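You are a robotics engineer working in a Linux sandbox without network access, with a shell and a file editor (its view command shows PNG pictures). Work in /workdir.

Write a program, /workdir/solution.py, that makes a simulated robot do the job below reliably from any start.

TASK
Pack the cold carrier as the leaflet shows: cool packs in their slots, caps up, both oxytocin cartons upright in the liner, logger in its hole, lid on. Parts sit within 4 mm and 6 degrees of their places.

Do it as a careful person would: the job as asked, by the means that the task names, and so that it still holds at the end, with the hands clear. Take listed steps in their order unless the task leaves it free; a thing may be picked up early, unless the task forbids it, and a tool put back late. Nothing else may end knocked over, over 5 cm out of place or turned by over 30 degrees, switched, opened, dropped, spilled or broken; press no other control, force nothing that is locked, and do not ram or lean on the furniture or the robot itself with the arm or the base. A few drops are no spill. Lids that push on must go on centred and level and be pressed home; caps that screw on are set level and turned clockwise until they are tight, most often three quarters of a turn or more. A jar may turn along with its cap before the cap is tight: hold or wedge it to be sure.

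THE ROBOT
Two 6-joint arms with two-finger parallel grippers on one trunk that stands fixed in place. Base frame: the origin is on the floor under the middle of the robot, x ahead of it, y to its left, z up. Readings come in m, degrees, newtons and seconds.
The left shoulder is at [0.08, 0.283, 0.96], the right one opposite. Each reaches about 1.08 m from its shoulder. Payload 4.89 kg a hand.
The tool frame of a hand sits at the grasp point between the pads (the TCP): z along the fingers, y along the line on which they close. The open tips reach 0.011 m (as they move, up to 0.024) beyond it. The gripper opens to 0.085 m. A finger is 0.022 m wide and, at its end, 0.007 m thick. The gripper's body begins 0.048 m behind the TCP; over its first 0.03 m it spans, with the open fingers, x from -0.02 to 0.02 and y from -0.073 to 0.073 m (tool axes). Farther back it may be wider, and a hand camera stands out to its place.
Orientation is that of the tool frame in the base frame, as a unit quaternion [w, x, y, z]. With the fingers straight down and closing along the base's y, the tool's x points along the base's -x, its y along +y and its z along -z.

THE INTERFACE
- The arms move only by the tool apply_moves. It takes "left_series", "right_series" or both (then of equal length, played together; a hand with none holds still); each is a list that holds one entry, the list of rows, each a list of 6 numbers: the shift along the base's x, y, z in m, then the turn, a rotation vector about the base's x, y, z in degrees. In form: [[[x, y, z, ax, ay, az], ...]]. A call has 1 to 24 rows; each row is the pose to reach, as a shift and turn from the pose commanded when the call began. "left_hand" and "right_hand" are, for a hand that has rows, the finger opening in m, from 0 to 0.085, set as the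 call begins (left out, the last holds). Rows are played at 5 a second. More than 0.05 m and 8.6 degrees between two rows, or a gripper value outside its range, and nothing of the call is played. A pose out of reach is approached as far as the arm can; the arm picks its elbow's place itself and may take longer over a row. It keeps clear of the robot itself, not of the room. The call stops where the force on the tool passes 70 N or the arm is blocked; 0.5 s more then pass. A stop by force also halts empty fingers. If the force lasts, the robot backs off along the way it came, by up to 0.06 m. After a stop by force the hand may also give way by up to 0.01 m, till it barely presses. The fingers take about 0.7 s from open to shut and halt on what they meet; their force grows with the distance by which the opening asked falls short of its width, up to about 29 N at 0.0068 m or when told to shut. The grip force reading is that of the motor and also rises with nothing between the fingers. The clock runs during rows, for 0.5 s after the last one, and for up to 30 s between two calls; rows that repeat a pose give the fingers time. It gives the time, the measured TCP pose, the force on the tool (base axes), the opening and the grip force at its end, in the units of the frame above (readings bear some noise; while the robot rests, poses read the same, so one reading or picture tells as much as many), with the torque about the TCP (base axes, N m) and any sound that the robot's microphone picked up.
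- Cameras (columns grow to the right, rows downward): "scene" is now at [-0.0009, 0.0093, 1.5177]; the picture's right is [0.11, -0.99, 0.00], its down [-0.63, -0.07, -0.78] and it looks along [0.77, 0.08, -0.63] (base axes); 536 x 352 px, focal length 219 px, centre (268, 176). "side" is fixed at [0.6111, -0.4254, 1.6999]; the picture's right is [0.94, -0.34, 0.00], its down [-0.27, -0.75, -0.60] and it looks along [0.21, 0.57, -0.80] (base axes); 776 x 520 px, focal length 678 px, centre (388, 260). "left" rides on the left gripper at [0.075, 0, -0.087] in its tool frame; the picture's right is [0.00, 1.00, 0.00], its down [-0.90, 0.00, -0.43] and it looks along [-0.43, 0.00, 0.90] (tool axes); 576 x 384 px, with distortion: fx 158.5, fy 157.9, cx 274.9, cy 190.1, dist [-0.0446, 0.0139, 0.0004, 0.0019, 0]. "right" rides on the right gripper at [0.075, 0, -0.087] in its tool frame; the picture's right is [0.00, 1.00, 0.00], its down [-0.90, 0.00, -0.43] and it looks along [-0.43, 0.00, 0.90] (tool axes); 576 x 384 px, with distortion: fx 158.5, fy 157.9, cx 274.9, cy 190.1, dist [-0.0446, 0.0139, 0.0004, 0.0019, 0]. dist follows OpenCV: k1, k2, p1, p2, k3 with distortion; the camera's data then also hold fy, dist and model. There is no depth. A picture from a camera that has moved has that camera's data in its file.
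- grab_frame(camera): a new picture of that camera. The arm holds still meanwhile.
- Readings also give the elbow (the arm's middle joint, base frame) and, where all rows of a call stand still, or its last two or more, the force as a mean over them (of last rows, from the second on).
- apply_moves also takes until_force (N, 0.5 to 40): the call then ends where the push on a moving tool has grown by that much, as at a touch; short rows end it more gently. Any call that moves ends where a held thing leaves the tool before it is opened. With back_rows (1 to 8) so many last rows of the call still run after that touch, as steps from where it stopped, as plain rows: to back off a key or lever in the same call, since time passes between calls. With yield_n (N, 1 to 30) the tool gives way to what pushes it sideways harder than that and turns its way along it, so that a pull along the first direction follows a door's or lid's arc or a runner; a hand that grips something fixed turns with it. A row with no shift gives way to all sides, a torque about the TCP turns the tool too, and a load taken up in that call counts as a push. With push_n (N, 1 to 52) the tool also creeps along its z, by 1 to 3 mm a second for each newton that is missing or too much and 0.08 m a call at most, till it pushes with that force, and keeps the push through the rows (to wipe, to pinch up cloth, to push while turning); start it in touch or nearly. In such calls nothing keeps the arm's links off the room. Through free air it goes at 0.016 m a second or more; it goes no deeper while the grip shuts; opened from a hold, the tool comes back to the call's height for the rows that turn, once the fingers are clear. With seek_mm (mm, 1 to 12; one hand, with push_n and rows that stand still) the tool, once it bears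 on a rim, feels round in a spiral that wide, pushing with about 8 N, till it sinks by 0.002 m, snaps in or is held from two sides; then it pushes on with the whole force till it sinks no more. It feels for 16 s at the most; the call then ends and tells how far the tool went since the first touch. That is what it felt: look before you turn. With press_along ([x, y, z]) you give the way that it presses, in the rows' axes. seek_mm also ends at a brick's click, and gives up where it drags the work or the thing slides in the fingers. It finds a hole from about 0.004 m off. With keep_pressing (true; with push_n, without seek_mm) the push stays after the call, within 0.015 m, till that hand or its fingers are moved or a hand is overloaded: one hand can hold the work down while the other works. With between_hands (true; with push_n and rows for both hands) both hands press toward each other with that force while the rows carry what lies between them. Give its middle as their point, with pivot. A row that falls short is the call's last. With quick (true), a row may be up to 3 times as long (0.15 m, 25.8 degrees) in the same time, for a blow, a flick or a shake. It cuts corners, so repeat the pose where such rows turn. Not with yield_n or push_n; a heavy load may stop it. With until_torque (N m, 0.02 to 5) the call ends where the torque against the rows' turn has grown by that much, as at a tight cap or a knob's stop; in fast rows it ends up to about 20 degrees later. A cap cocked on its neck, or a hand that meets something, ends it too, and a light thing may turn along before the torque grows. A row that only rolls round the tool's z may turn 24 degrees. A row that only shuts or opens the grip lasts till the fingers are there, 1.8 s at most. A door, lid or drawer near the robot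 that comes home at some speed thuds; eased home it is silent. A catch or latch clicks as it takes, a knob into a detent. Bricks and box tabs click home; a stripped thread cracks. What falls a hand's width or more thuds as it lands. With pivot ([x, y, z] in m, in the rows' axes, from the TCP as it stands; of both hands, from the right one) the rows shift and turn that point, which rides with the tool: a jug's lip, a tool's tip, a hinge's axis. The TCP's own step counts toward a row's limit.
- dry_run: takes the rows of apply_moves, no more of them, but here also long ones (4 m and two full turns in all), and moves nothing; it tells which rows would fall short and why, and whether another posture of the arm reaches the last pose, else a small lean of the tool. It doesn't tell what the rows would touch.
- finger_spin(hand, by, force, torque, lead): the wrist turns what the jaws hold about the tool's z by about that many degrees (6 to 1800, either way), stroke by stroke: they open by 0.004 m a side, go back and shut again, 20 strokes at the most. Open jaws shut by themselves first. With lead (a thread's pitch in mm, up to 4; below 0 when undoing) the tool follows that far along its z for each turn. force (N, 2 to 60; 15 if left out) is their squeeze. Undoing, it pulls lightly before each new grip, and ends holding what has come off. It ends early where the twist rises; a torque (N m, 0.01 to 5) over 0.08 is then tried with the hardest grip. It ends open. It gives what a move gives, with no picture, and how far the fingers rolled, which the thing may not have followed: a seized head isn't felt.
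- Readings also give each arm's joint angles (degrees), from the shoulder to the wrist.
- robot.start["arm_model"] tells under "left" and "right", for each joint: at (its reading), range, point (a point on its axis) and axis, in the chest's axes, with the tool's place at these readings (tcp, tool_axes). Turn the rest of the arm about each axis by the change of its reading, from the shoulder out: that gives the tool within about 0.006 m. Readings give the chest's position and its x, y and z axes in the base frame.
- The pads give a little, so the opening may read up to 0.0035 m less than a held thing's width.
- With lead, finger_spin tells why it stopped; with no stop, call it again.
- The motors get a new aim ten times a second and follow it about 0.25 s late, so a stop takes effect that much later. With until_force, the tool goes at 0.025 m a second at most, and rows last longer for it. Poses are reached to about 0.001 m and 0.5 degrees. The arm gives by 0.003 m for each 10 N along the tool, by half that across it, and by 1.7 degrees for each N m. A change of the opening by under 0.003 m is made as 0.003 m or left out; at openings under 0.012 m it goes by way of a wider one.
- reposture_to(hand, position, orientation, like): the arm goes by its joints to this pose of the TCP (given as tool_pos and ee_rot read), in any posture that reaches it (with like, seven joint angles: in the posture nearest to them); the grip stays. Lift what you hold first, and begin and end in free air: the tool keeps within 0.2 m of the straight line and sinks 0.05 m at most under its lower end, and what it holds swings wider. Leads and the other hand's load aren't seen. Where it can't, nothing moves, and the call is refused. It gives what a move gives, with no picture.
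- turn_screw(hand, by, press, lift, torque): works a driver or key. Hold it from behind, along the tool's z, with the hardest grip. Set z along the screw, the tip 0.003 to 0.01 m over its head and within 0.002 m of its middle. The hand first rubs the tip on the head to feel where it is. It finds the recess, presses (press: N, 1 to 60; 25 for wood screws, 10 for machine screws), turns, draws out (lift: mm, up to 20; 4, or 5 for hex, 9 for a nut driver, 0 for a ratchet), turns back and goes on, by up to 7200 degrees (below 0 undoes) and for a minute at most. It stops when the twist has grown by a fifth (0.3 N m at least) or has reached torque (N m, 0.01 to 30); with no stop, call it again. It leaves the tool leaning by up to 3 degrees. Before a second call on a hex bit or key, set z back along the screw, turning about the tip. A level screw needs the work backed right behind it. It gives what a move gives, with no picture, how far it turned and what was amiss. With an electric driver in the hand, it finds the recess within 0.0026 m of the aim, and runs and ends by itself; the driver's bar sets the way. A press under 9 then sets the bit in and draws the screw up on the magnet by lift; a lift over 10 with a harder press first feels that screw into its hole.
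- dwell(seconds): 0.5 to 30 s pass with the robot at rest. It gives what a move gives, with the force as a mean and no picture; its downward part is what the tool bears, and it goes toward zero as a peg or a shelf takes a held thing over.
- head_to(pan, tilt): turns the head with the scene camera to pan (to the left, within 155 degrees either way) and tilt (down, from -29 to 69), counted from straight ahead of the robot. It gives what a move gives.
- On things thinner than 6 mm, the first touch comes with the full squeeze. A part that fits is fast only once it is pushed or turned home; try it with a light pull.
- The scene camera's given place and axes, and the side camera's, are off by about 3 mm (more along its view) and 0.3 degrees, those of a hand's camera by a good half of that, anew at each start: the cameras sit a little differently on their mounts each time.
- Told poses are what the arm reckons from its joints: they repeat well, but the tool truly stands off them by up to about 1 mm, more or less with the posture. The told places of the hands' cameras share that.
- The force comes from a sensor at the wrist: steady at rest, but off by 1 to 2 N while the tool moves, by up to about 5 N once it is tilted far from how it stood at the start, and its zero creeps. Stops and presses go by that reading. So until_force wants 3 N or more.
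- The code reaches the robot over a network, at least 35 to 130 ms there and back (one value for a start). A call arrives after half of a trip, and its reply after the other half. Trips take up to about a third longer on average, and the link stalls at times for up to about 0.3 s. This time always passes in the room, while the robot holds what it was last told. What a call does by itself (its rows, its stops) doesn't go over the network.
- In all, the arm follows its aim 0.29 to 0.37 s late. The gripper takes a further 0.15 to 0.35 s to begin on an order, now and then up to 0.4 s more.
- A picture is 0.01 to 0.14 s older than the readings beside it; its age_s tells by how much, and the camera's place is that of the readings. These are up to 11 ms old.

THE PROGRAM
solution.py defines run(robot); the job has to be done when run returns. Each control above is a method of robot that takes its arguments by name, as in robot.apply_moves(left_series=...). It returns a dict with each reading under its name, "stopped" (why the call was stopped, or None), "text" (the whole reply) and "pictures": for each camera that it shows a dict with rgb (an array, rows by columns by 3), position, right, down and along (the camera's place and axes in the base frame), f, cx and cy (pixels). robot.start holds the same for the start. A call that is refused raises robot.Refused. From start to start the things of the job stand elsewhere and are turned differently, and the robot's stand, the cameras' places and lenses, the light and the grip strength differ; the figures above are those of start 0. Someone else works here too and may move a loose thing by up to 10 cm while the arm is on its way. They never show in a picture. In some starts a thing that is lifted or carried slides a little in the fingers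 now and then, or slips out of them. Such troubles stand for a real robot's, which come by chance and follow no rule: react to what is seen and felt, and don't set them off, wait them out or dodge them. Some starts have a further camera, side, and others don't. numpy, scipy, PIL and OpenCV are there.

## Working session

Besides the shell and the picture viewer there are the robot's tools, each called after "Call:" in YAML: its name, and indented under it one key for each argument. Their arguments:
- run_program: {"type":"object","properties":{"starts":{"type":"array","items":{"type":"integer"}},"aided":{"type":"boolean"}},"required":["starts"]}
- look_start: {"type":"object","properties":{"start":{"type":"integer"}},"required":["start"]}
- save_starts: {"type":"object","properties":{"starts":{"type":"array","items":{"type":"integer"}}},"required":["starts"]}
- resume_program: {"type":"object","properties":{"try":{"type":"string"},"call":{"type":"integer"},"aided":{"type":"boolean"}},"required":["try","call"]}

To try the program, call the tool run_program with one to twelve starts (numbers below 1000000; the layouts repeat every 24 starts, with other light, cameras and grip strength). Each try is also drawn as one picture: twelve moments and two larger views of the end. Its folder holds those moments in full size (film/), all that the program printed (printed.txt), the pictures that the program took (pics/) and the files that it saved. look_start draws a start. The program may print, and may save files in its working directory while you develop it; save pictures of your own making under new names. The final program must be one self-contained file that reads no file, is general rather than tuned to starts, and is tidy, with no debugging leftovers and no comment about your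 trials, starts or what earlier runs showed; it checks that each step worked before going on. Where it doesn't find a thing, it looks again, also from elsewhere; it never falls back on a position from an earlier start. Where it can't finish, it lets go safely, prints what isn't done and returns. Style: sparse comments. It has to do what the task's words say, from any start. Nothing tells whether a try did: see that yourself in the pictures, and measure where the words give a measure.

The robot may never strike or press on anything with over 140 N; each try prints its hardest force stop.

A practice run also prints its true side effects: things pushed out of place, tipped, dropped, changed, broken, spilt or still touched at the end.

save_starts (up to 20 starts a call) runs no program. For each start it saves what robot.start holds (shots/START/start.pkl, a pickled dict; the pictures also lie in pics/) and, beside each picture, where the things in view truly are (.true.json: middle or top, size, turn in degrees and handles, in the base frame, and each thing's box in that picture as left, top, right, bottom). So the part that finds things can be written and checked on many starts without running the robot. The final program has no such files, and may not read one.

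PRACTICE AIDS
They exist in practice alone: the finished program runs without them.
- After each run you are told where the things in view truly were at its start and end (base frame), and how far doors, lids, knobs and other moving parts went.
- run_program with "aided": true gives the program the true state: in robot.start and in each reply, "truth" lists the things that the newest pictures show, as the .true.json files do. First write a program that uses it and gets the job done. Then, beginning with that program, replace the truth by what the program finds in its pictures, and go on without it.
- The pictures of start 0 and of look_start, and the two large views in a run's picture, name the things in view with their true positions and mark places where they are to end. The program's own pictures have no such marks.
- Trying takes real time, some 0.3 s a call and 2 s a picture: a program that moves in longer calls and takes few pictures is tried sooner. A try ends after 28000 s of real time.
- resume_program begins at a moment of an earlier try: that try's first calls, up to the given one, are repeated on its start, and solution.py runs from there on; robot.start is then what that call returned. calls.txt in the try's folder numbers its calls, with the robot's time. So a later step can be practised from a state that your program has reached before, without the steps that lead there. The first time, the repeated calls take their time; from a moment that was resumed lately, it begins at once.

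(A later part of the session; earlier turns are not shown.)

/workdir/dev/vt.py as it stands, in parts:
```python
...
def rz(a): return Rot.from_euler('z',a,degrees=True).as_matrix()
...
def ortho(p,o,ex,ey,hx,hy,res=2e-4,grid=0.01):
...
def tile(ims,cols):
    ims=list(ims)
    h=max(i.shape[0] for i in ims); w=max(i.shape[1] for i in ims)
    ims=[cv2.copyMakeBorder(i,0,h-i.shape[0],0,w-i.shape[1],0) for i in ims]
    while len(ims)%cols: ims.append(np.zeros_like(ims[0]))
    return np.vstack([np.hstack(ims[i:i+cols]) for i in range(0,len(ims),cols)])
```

```bash
cd /workdir; head -22 runs/005_start0/printed.txt | cut -c1-200; cat > t.py <<'E'
import sys; sys.path.insert(0,'dev')
from vt import *
L=pickle.load(open('runs/005_start0/log.pkl','rb'))
for i,p in enumerate(L):
    if p['cam'] in('left','right'):
        q,Q=p['poses'][p['cam']]; print(i,p['tag'],np.round(Q.T@(p['position']-q)*1e3,2), np.round(Q.T@p['along'],4), np.round(Q.T@p['right'],4),p['age_s'])
    else: print(i,p['cam'])
g=lambda t:[p['rgb'][...,::-1] for p in L if p['tag'] in t]
cv2.imwrite('view/a.png',tile(g(['grip']),3))
cv2.imwrite('view/b.png',tile(g(['packs','logger','liner','carton','lid','fingers']),4))
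E
python3 t.py
```

```text
right t 1.9 p [ 0.4999 -0.4002  1.15  ] err [-0.1 -0.2  0. ] [ 0.23 -0.11  0.  ] F [0.2, 0.6, 0.1] T [-0.08, 0.04, 0.0] w 0.0853 0.1 None
left t 4.2 p [0.7003 0.0992 1.1   ] err [ 0.3 -0.8  0. ] [0.11 0.11 0.  ] F [0.0, 0.3, -0.6] T [-0.04, -0.01, 0.0] w 0.0853 0.1 None
[0.7002, 0.0996, 1.1] [0.0, 0.0, 1.0, 0.0] [-0.2, 0.3, 0.1] [-0.04, -0.02, 0.0]
[0.7002, 0.0996, 1.1] [0.0, 0.0, 1.0, 0.0] [-0.1, 0.0, 0.1] [0.0, -0.01, 0.0]
[0.7002, 0.0996, 1.1] [0.0, 0.0, 1.0, 0.0] [-0.1, 0.4, 0.0] [-0.06, -0.02, 0.0]
[0.7002, 0.0996, 1.1] [0.0, 0.0, 1.0, 0.0] [-0.1, 0.2, -0.1] [-0.04, -0.03, -0.01]
[0.7002, 0.0996, 1.1] [0.0, 0.0, 1.0, 0.0] [-0.1, 0.5, 0.2] [-0.08, -0.01, 0.0]
left t 12.1 p [0.7832 0.0848 0.9804] err [ 0.2 -0.2  0.4] [0. 0. 0.] F [-0.1, 0.5, 0.4] T [-0.07, -0.02, 0.0] w 0.0853 0.0 None
left t 14.1 p [0.7828 0.0847 1.05  ] err [-0.2 -0.3  0. ] [0. 0. 0.] F [-0.2, 0.0, 0.0] T [0.0, -0.02, 0.0] w 0.0853 0.0 None
left t 18.1 p [0.7381 0.0399 1.0001] err [ 0.1 -0.1  0.1] [0.24 0.08 0.16] F [0.1, 0.4, 0.1] T [-0.05, 0.01, 0.0] w 0.0853 0.1 None
left t 21.4 p [0.6991 0.062  0.9999] err [ 0.1 -0.5 -0.1] [ 0.03 -0.11  0.13] F [0.0, -0.1, 0.3] T [0.01, 0.01, 0.0] w 0.0853 0.0 None
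left t 23.8 p [0.7028 0.0645 0.9813] err [ 0.1 -0.1  0.3] [-0.04 -0.    0.14] F [-1.7, 1.0, 0.7] T [-0.16, -0.17, -0.07] w 0.0853 0.0 None
left t 28.0 p [0.7595 0.0482 1.0356] err [ 0.4 -0.2  0.2] [-0.16  0.01  0.03] F [-0.3, -1.0, 0.1] T [0.12, -0.04, 0.05] w 0.0853 0.2 None
left t 31.2 p [0.7792 0.0846 1.0494] err [ 0.4 -0.4  0.4] [ 0.02  0.04 -0.11] F [-1.4, 0.0, 0.4] T [-0.01, -0.16, 0.01] w 0.0853 0.0 None
left t 34.1 p [0.7804 0.085  0.9845] err [ 0.1  0.  -0.1] [-0.25  0.04 -0.07] F [0.4, 0.2, -0.9] T [-0.02, 0.07, 0.0] w 0.0853 0.2 None
left t 38.1 p [0.7385 0.1299 0.9999] err [ 0.5 -0.1 -0.1] [-0.   -0.16 -0.08] F [0.0, -0.1, 0.1] T [0.02, -0.01, 0.0] w 0.0853 0.0 None
left t 42.4 p [0.696  0.1    0.9999] err [ 0.3 -0.4 -0.1] [ 0.23 -0.04 -0.39] F [0.1, 0.1, 0.3] T [-0.02, 0.01, -0.01] w 0.0853 0.1 None
left t 47.4 p [0.7001 0.1987 1.0803] err [ 0.1 -1.3  0.3] [0.23 0.   0.11] F [0.0, 0.3, 0.3] T [-0.02, -0.01, 0.0] w 0.0853 0.0 None
left t 50.8 p [0.6396 0.2398 0.9901] err [-0.4 -0.2  0.1] [ 0.03  0.2  -0.11] F [-2.0, 0.3, 0.5] T [-0.05, -0.2, 0.01] w 0.0853 0.0 None
left t 53.2 p [0.7198 0.2398 0.9894] err [-0.2 -0.2 -0.6] [-0.23 -0.1  -0.02] F [-0.6, -0.1, 0.3] T [0.01, -0.07, 0.0] w 0.0853 0.0 None
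left t 55.2 p [0.7749 0.2396 0.9849] err [-0.1 -0.4 -0.1] [-0.11 -0.11  0.  ] F [-0.5, -0.1, 0.0] T [0.0, -0.07, 0.01] w 0.0853 0.1 None
left t 59.2 p [0.7402 0.2793 1.0005] err [ 0.2 -0.7  0.5] [ 0.09 -0.06  0.1 ] F [0.8, -1.0, -0.3] T [0.11, 0.09, -0.04] w 0.0853 0.0 None
0 settled [ 75.2   0.9 -86.9] [-4.297e-01 -2.000e-04  9.030e-01] [2.e-04 1.e+00 3.e-04] 0.027
1 carrier [ 75.1   0.6 -86.8] [-4.298e-01 -4.000e-04  9.029e-01] [-3.e-04  1.e+00  2.e-04] 0.041
2 carrier [ 75.1   0.7 -87.1] [-4.294e-01 -2.000e-04  9.031e-01] [0.e+00 1.e+00 3.e-04] 0.03
3 carrier [ 75.77  -0.21 -86.78] [-4.312e-01 -5.000e-04  9.022e-01] [0.0013 1.     0.0012] 0.045
4 carrier [ 75.59  -0.81 -86.65] [-4.310e-01 -5.000e-04  9.024e-01] [2.e-04 1.e+00 7.e-04] 0.026
5 carrier [ 75.08  -0.85 -87.03] [-4.301e-01  9.000e-04  9.028e-01] [ 5.e-04  1.e+00 -7.e-04] 0.049
6 carrier [ 75.75   0.09 -87.41] [-4.301e-01  4.000e-04  9.027e-01] [ 4.e-04  1.e+00 -2.e-04] 0.021
7 carrier [ 75.32   0.72 -87.01] [-0.4306  0.0011  0.9026] [-7.0e-04  1.0e+00 -1.6e-03] 0.045
8 carrier [ 75.34   0.59 -86.63] [-0.4311  0.0012  0.9022] [ 1.e-03  1.e+00 -8.e-04] 0.019
9 carrier [ 74.5    0.45 -86.9 ] [-0.431   0.0017  0.9023] [ 2.0e-04  1.0e+00 -1.7e-03] 0.031
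10 carrier [ 74.34  -0.8  -86.75] [-0.4297  0.0014  0.903 ] [ 5.0e-04  1.0e+00 -1.3e-03] 0.037
11 packs [ 75.26   0.9  -87.26] [-0.4296 -0.0012  0.9031] [-0.      1.      0.0014] 0.048
12 packs [ 75.35   0.78 -87.37] [-4.294e-01  9.000e-04  9.031e-01] [-4.0e-04  1.0e+00 -1.1e-03] 0.051
13 packs [ 75.53   0.93 -86.85] [-4.290e-01  6.000e-04  9.033e-01] [-4.e-04  1.e+00 -8.e-04] 0.04
14 packs [ 7.568e+01  3.000e-02 -8.729e+01] [-4.292e-01 -5.000e-04  9.032e-01] [-0.0011  1.      0.    ] 0.022
15 packs [ 75.87  -0.38 -86.68] [-4.310e-01  1.000e-04  9.023e-01] [2.e-04 1.e+00 0.e+00] 0.045
16 logger [ 7.587e+01  7.000e-02 -8.705e+01] [-4.310e-01  1.000e-04  9.024e-01] [5.e-04 1.e+00 1.e-04] 0.025
17 logger [ 75.47   0.73 -86.94] [-4.299e-01  2.000e-04  9.029e-01] [-0.0015  1.     -0.001 ] 0.049
18 side
19 side
20 side
21 fingers [ 74.43   0.43 -87.07] [-0.4297  0.0011  0.9029] [-0.      0.9999 -0.0013] 0.021
22 side
23 fingers [ 75.51  -0.48 -87.06] [-4.293e-01  9.000e-04  9.031e-01] [ 1.1e-03  1.0e+00 -4.0e-04] 0.027
24 grip [ 75.45  -0.61 -87.65] [-0.429   0.0013  0.9033] [ 2.0e-04  1.0e+00 -1.4e-03] 0.019
25 grip [ 75.59  -0.51 -87.69] [-0.4287  0.0014  0.9034] [ 5.0e-04  1.0e+00 -1.4e-03] 0.044
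26 grip [ 75.59  -0.51 -87.69] [-0.4287  0.0014  0.9035] [ 6.0e-04  1.0e+00 -1.3e-03] 0.034
27 grip [ 75.59  -0.41 -87.69] [-0.4287  0.0014  0.9034] [ 6.0e-04  1.0e+00 -1.3e-03] 0.034
28 grip [ 75.59  -0.41 -87.69] [-0.4287  0.0015  0.9035] [ 5.0e-04  1.0e+00 -1.4e-03] 0.05
29 liner [ 75.1   -0.41 -86.58] [-4.302e-01 -6.000e-04  9.027e-01] [9.0e-04 1.0e+00 1.1e-03] 0.045
30 liner [ 74.87  -0.1  -86.65] [-0.4301 -0.0015  0.9027] [-9.0e-04  1.0e+00  1.2e-03] 0.035
31 liner [ 75.8  -0.2 -86.6] [-4.303e-01  9.000e-04  9.027e-01] [ 3.e-04  1.e+00 -9.e-04] 0.04
32 carton [ 75.3   -0.17 -87.16] [-4.291e-01  8.000e-04  9.033e-01] [-3.e-04  1.e+00 -9.e-04] 0.04
33 lid [ 74.96  -0.39 -86.84] [-4.305e-01 -1.000e-04  9.026e-01] [-1.4e-03  1.0e+00 -6.0e-04] 0.021
34 lid [ 75.88  -0.63 -86.96] [-0.4304  0.0024  0.9027] [ 5.000e-04  9.999e-01 -2.500e-03] 0.034
35 lid [ 75.19   0.69 -86.95] [-4.301e-01  4.000e-04  9.027e-01] [ 2.e-04  1.e+00 -3.e-04] 0.027
36 side
```

View /workdir/view/a.png

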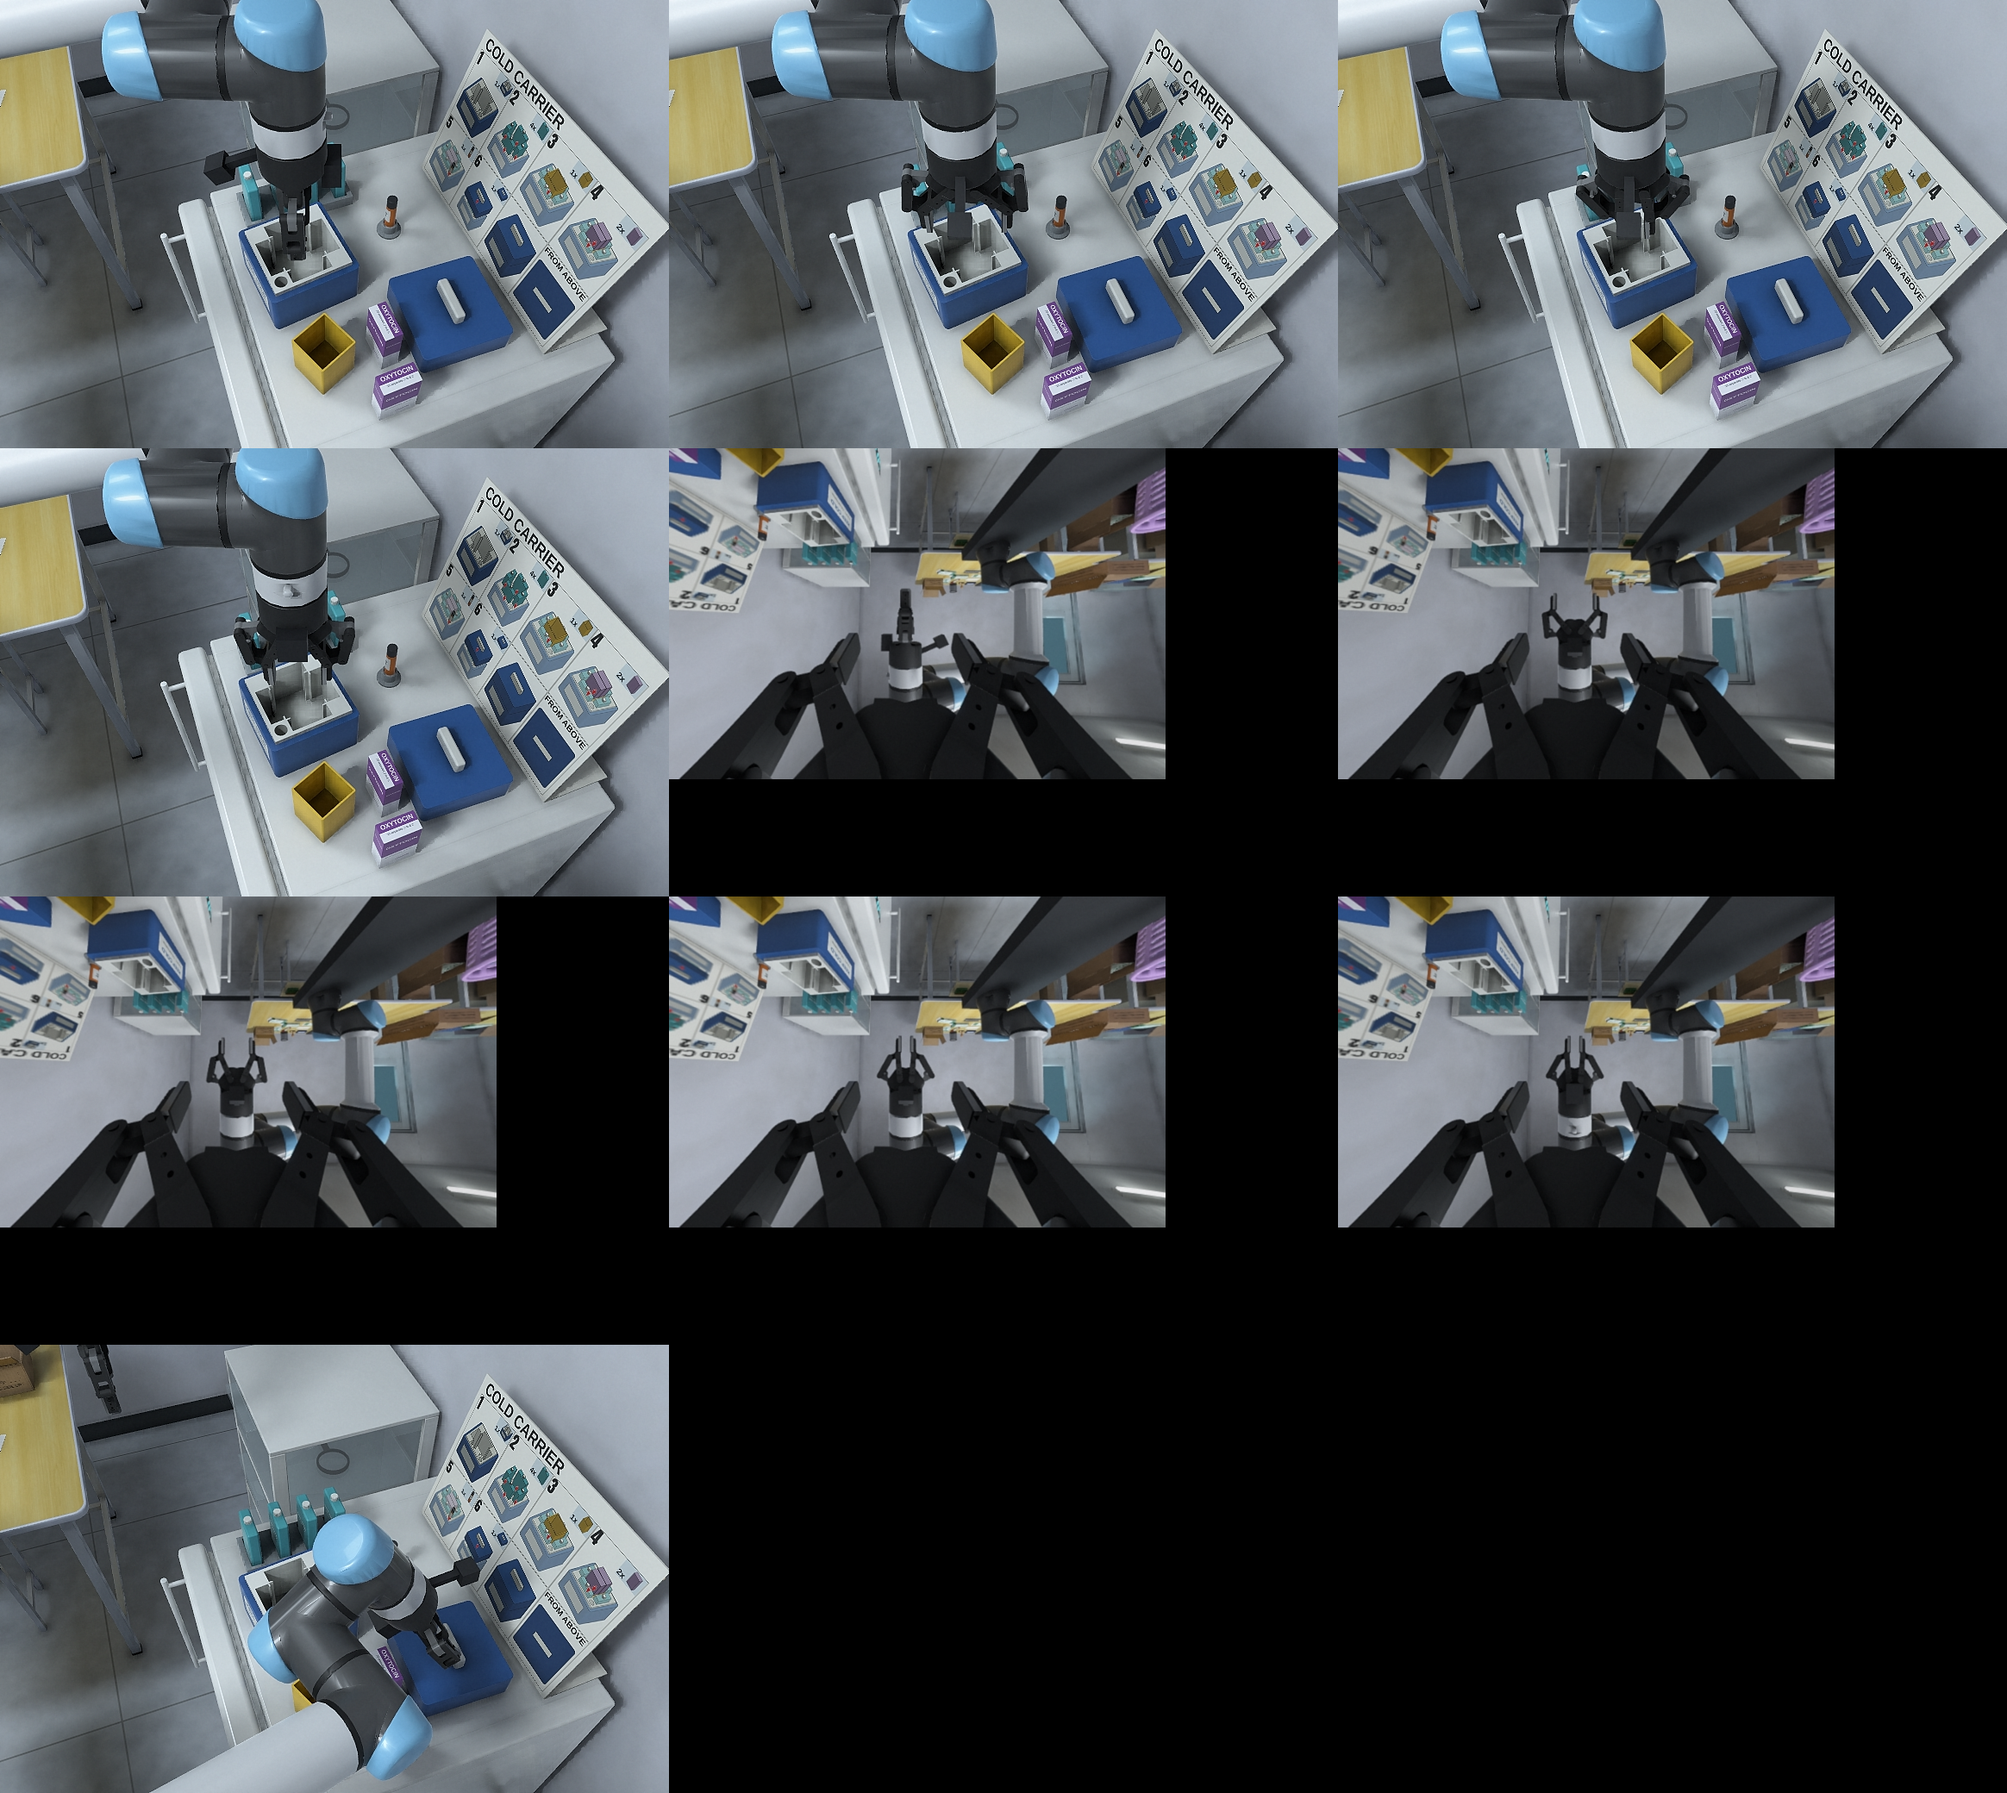

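View /workdir/view/b.png

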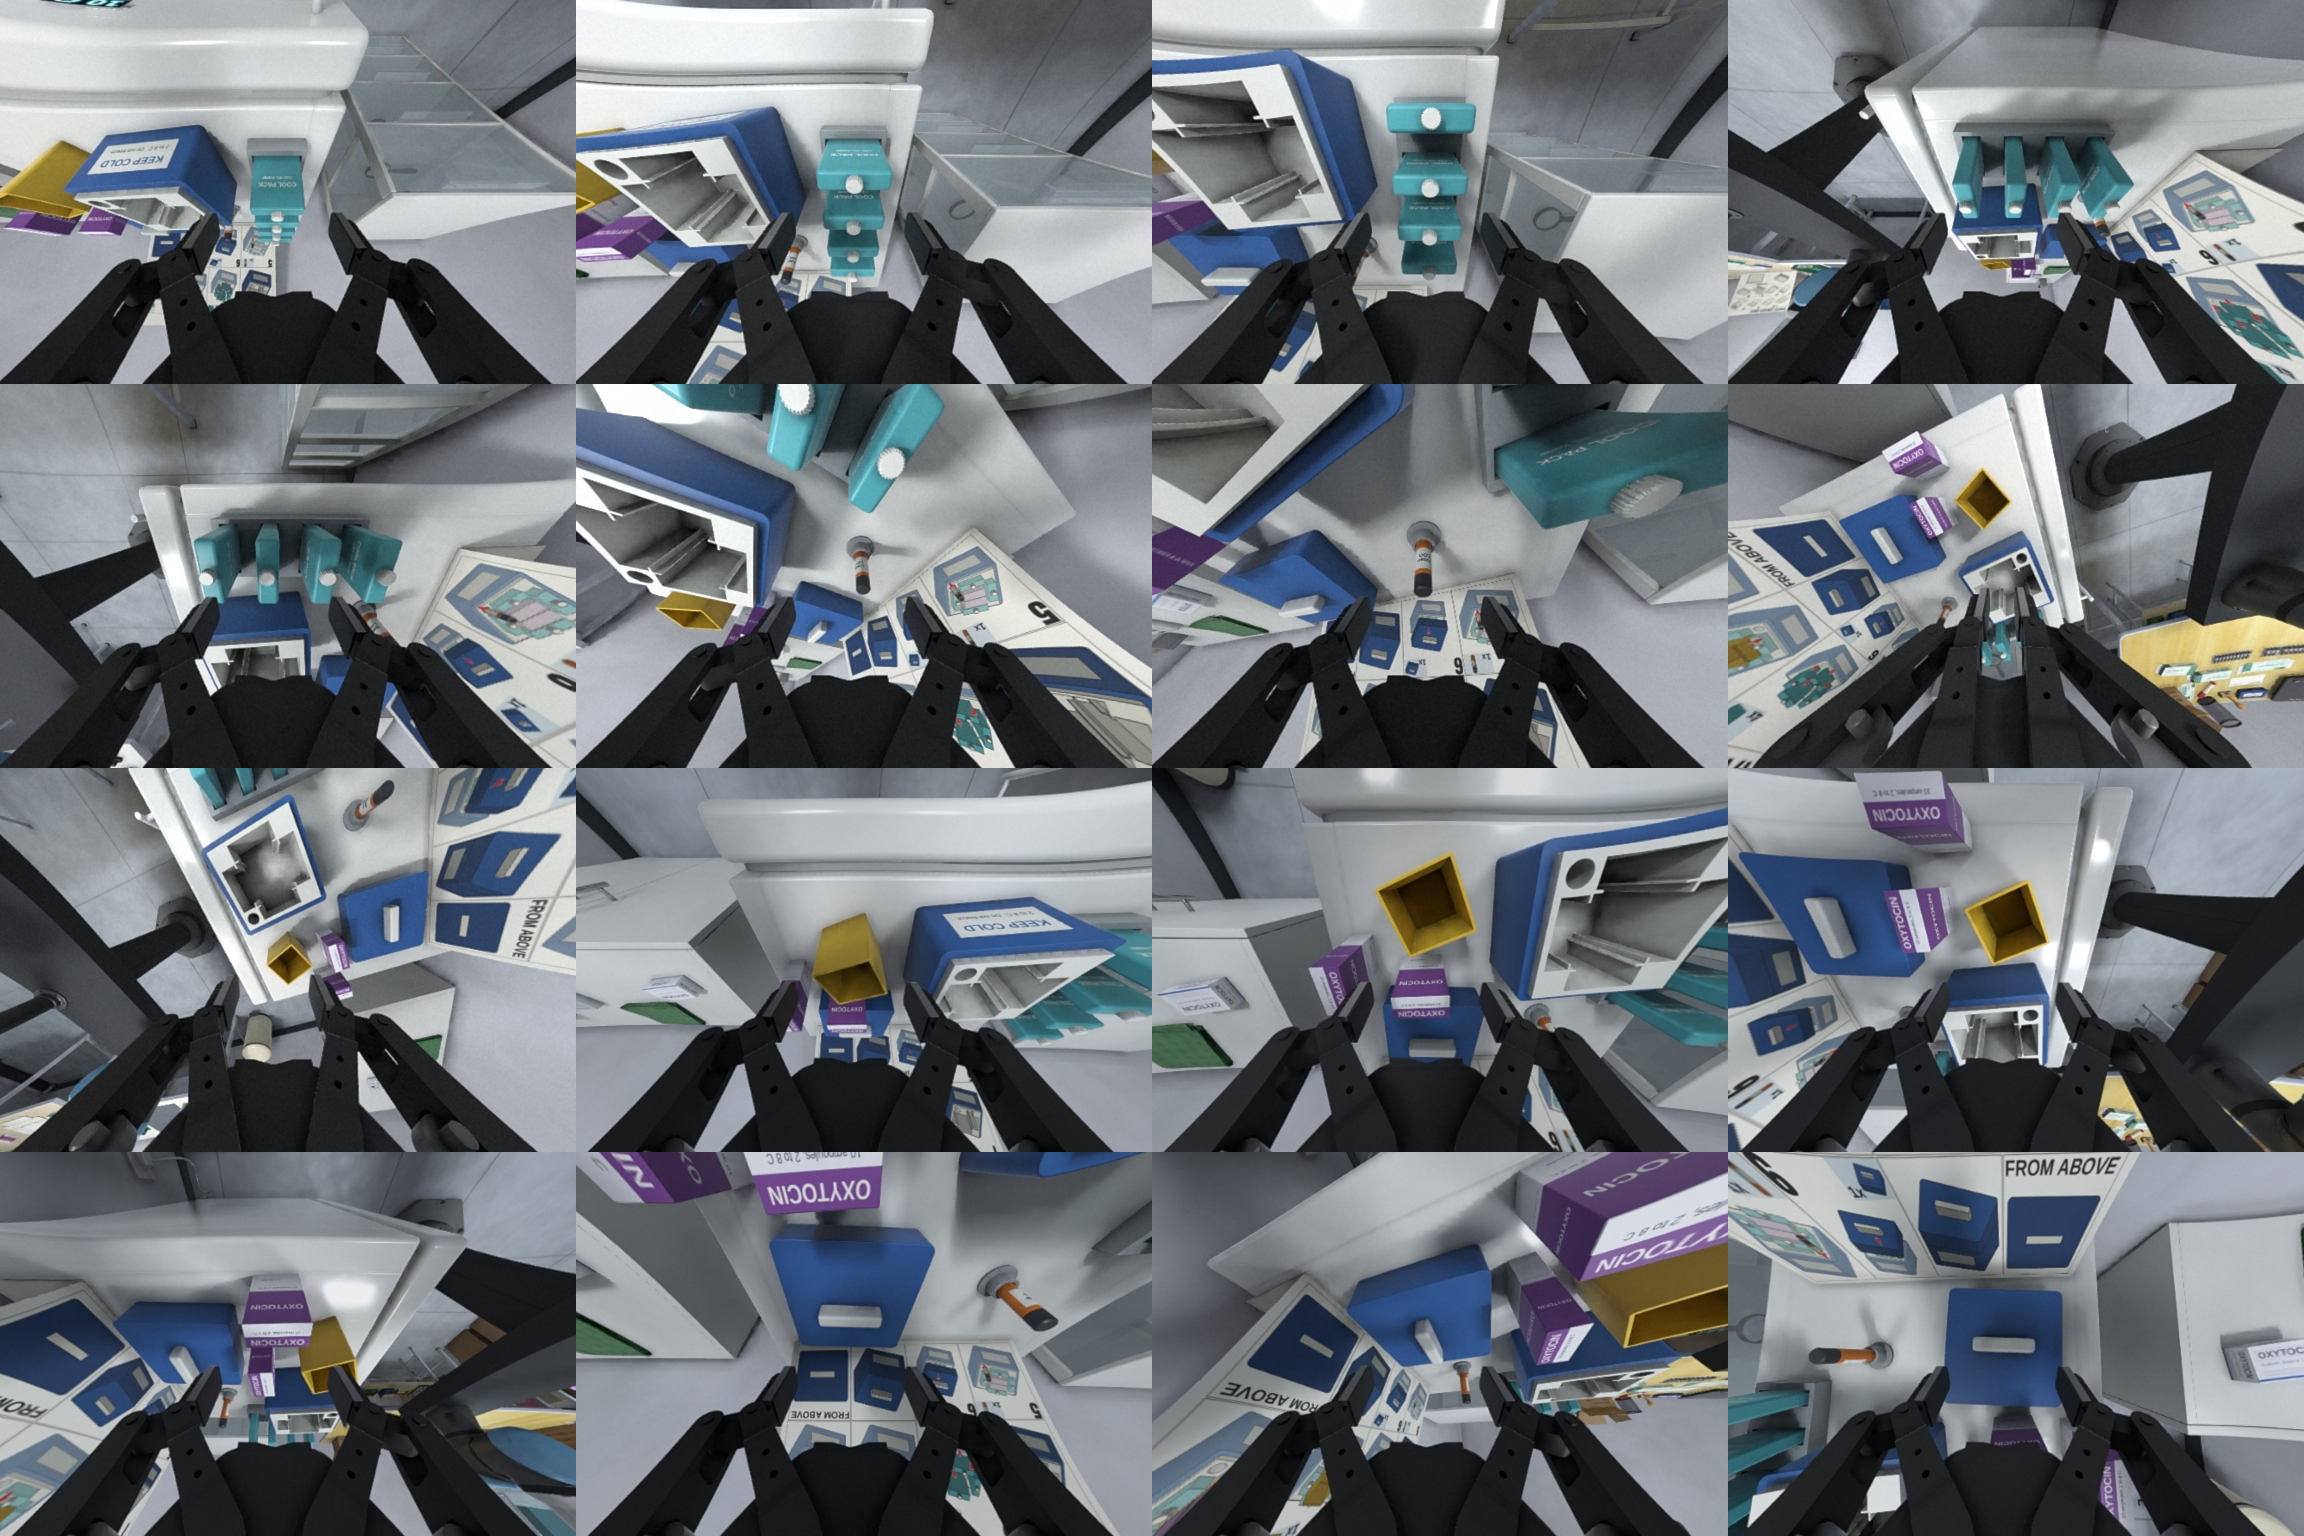

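```bash
cd /workdir; cat > t.py <<'E'
import sys; sys.path.insert(0,'dev')
from vt import *
L=pickle.load(open('runs/005_start0/log.pkl','rb'))
M=pickle.load(open('runs/004_start0/log.pkl','rb'))
Z=[0,0,1];X=[1,0,0];Y=[0,1,0]
ims=[]
ims.append(ortho(L[11],[0.693,0.244,0.91],[0,-1,0],Z,0.05,0.06,2.5e-4))
ims.append(ortho(L[13],[0.703,0.244,0.952],[0,-1,0],X,0.05,0.06,2.5e-4))
ims.append(ortho(L[17],[0.919,0.125,0.90],[-0.34,-0.94,0],Z,0.05,0.06,2.5e-4))
ims.append(ortho(M[12],[0.919,0.125,0.90],[0,-1,0],Z,0.05,0.06,2.5e-4) if 0 else ortho(L[19],[0.919,0.125,0.90],[0.87,-0.49,0],Z,0.05,0.06,2.5e-4))
R=rz(-67); ims.append(ortho(L[30],[0.723,-0.078,0.936],R[:,0],R[:,1],0.05,0.06,2.5e-4))
R=rz(-92); ims.append(ortho(L[35],[0.932,-0.071,0.922],R[:,0],R[:,1],0.05,0.06,2.5e-4))
R=rz(2); ims.append(ortho(L[32],[0.797,-0.17,0.9]-R[:,1]*0.014,R[:,0],Z,0.05,0.06,2.5e-4))
R=rz(-87); ims.append(ortho(L[31],[0.815,-0.085,0.95],R[:,0],R[:,1],0.05,0.06,2.5e-4))
cv2.imwrite('view/a.png',tile(ims,4))
# gripper in its own frame
ims=[]
for i,ax in ((24,0),(25,1),(26,1),(27,1)):
    q,Q=L[i]['poses']['left']
    ims.append(ortho(L[i],q-Q[:,2]*0.06,Q[:,ax],-Q[:,2],0.11,0.1,5e-4))
q,Q=L[18]['poses']['left']; ims.append(ortho(L[18],q-Q[:,2]*0.06,Q[:,0],-Q[:,2],0.11,0.1,5e-4))
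q,Q=L[22]['poses']['left']; ims.append(ortho(L[22],q-Q[:,2]*0.06,Q[:,1],-Q[:,2],0.11,0.1,5e-4))
cv2.imwrite('view/b.png',cv2.LUT(tile(ims,3),(255*(np.arange(256)/255)**0.6).astype(np.uint8)))
E
python3 t.py
```

```text
(no output)
```

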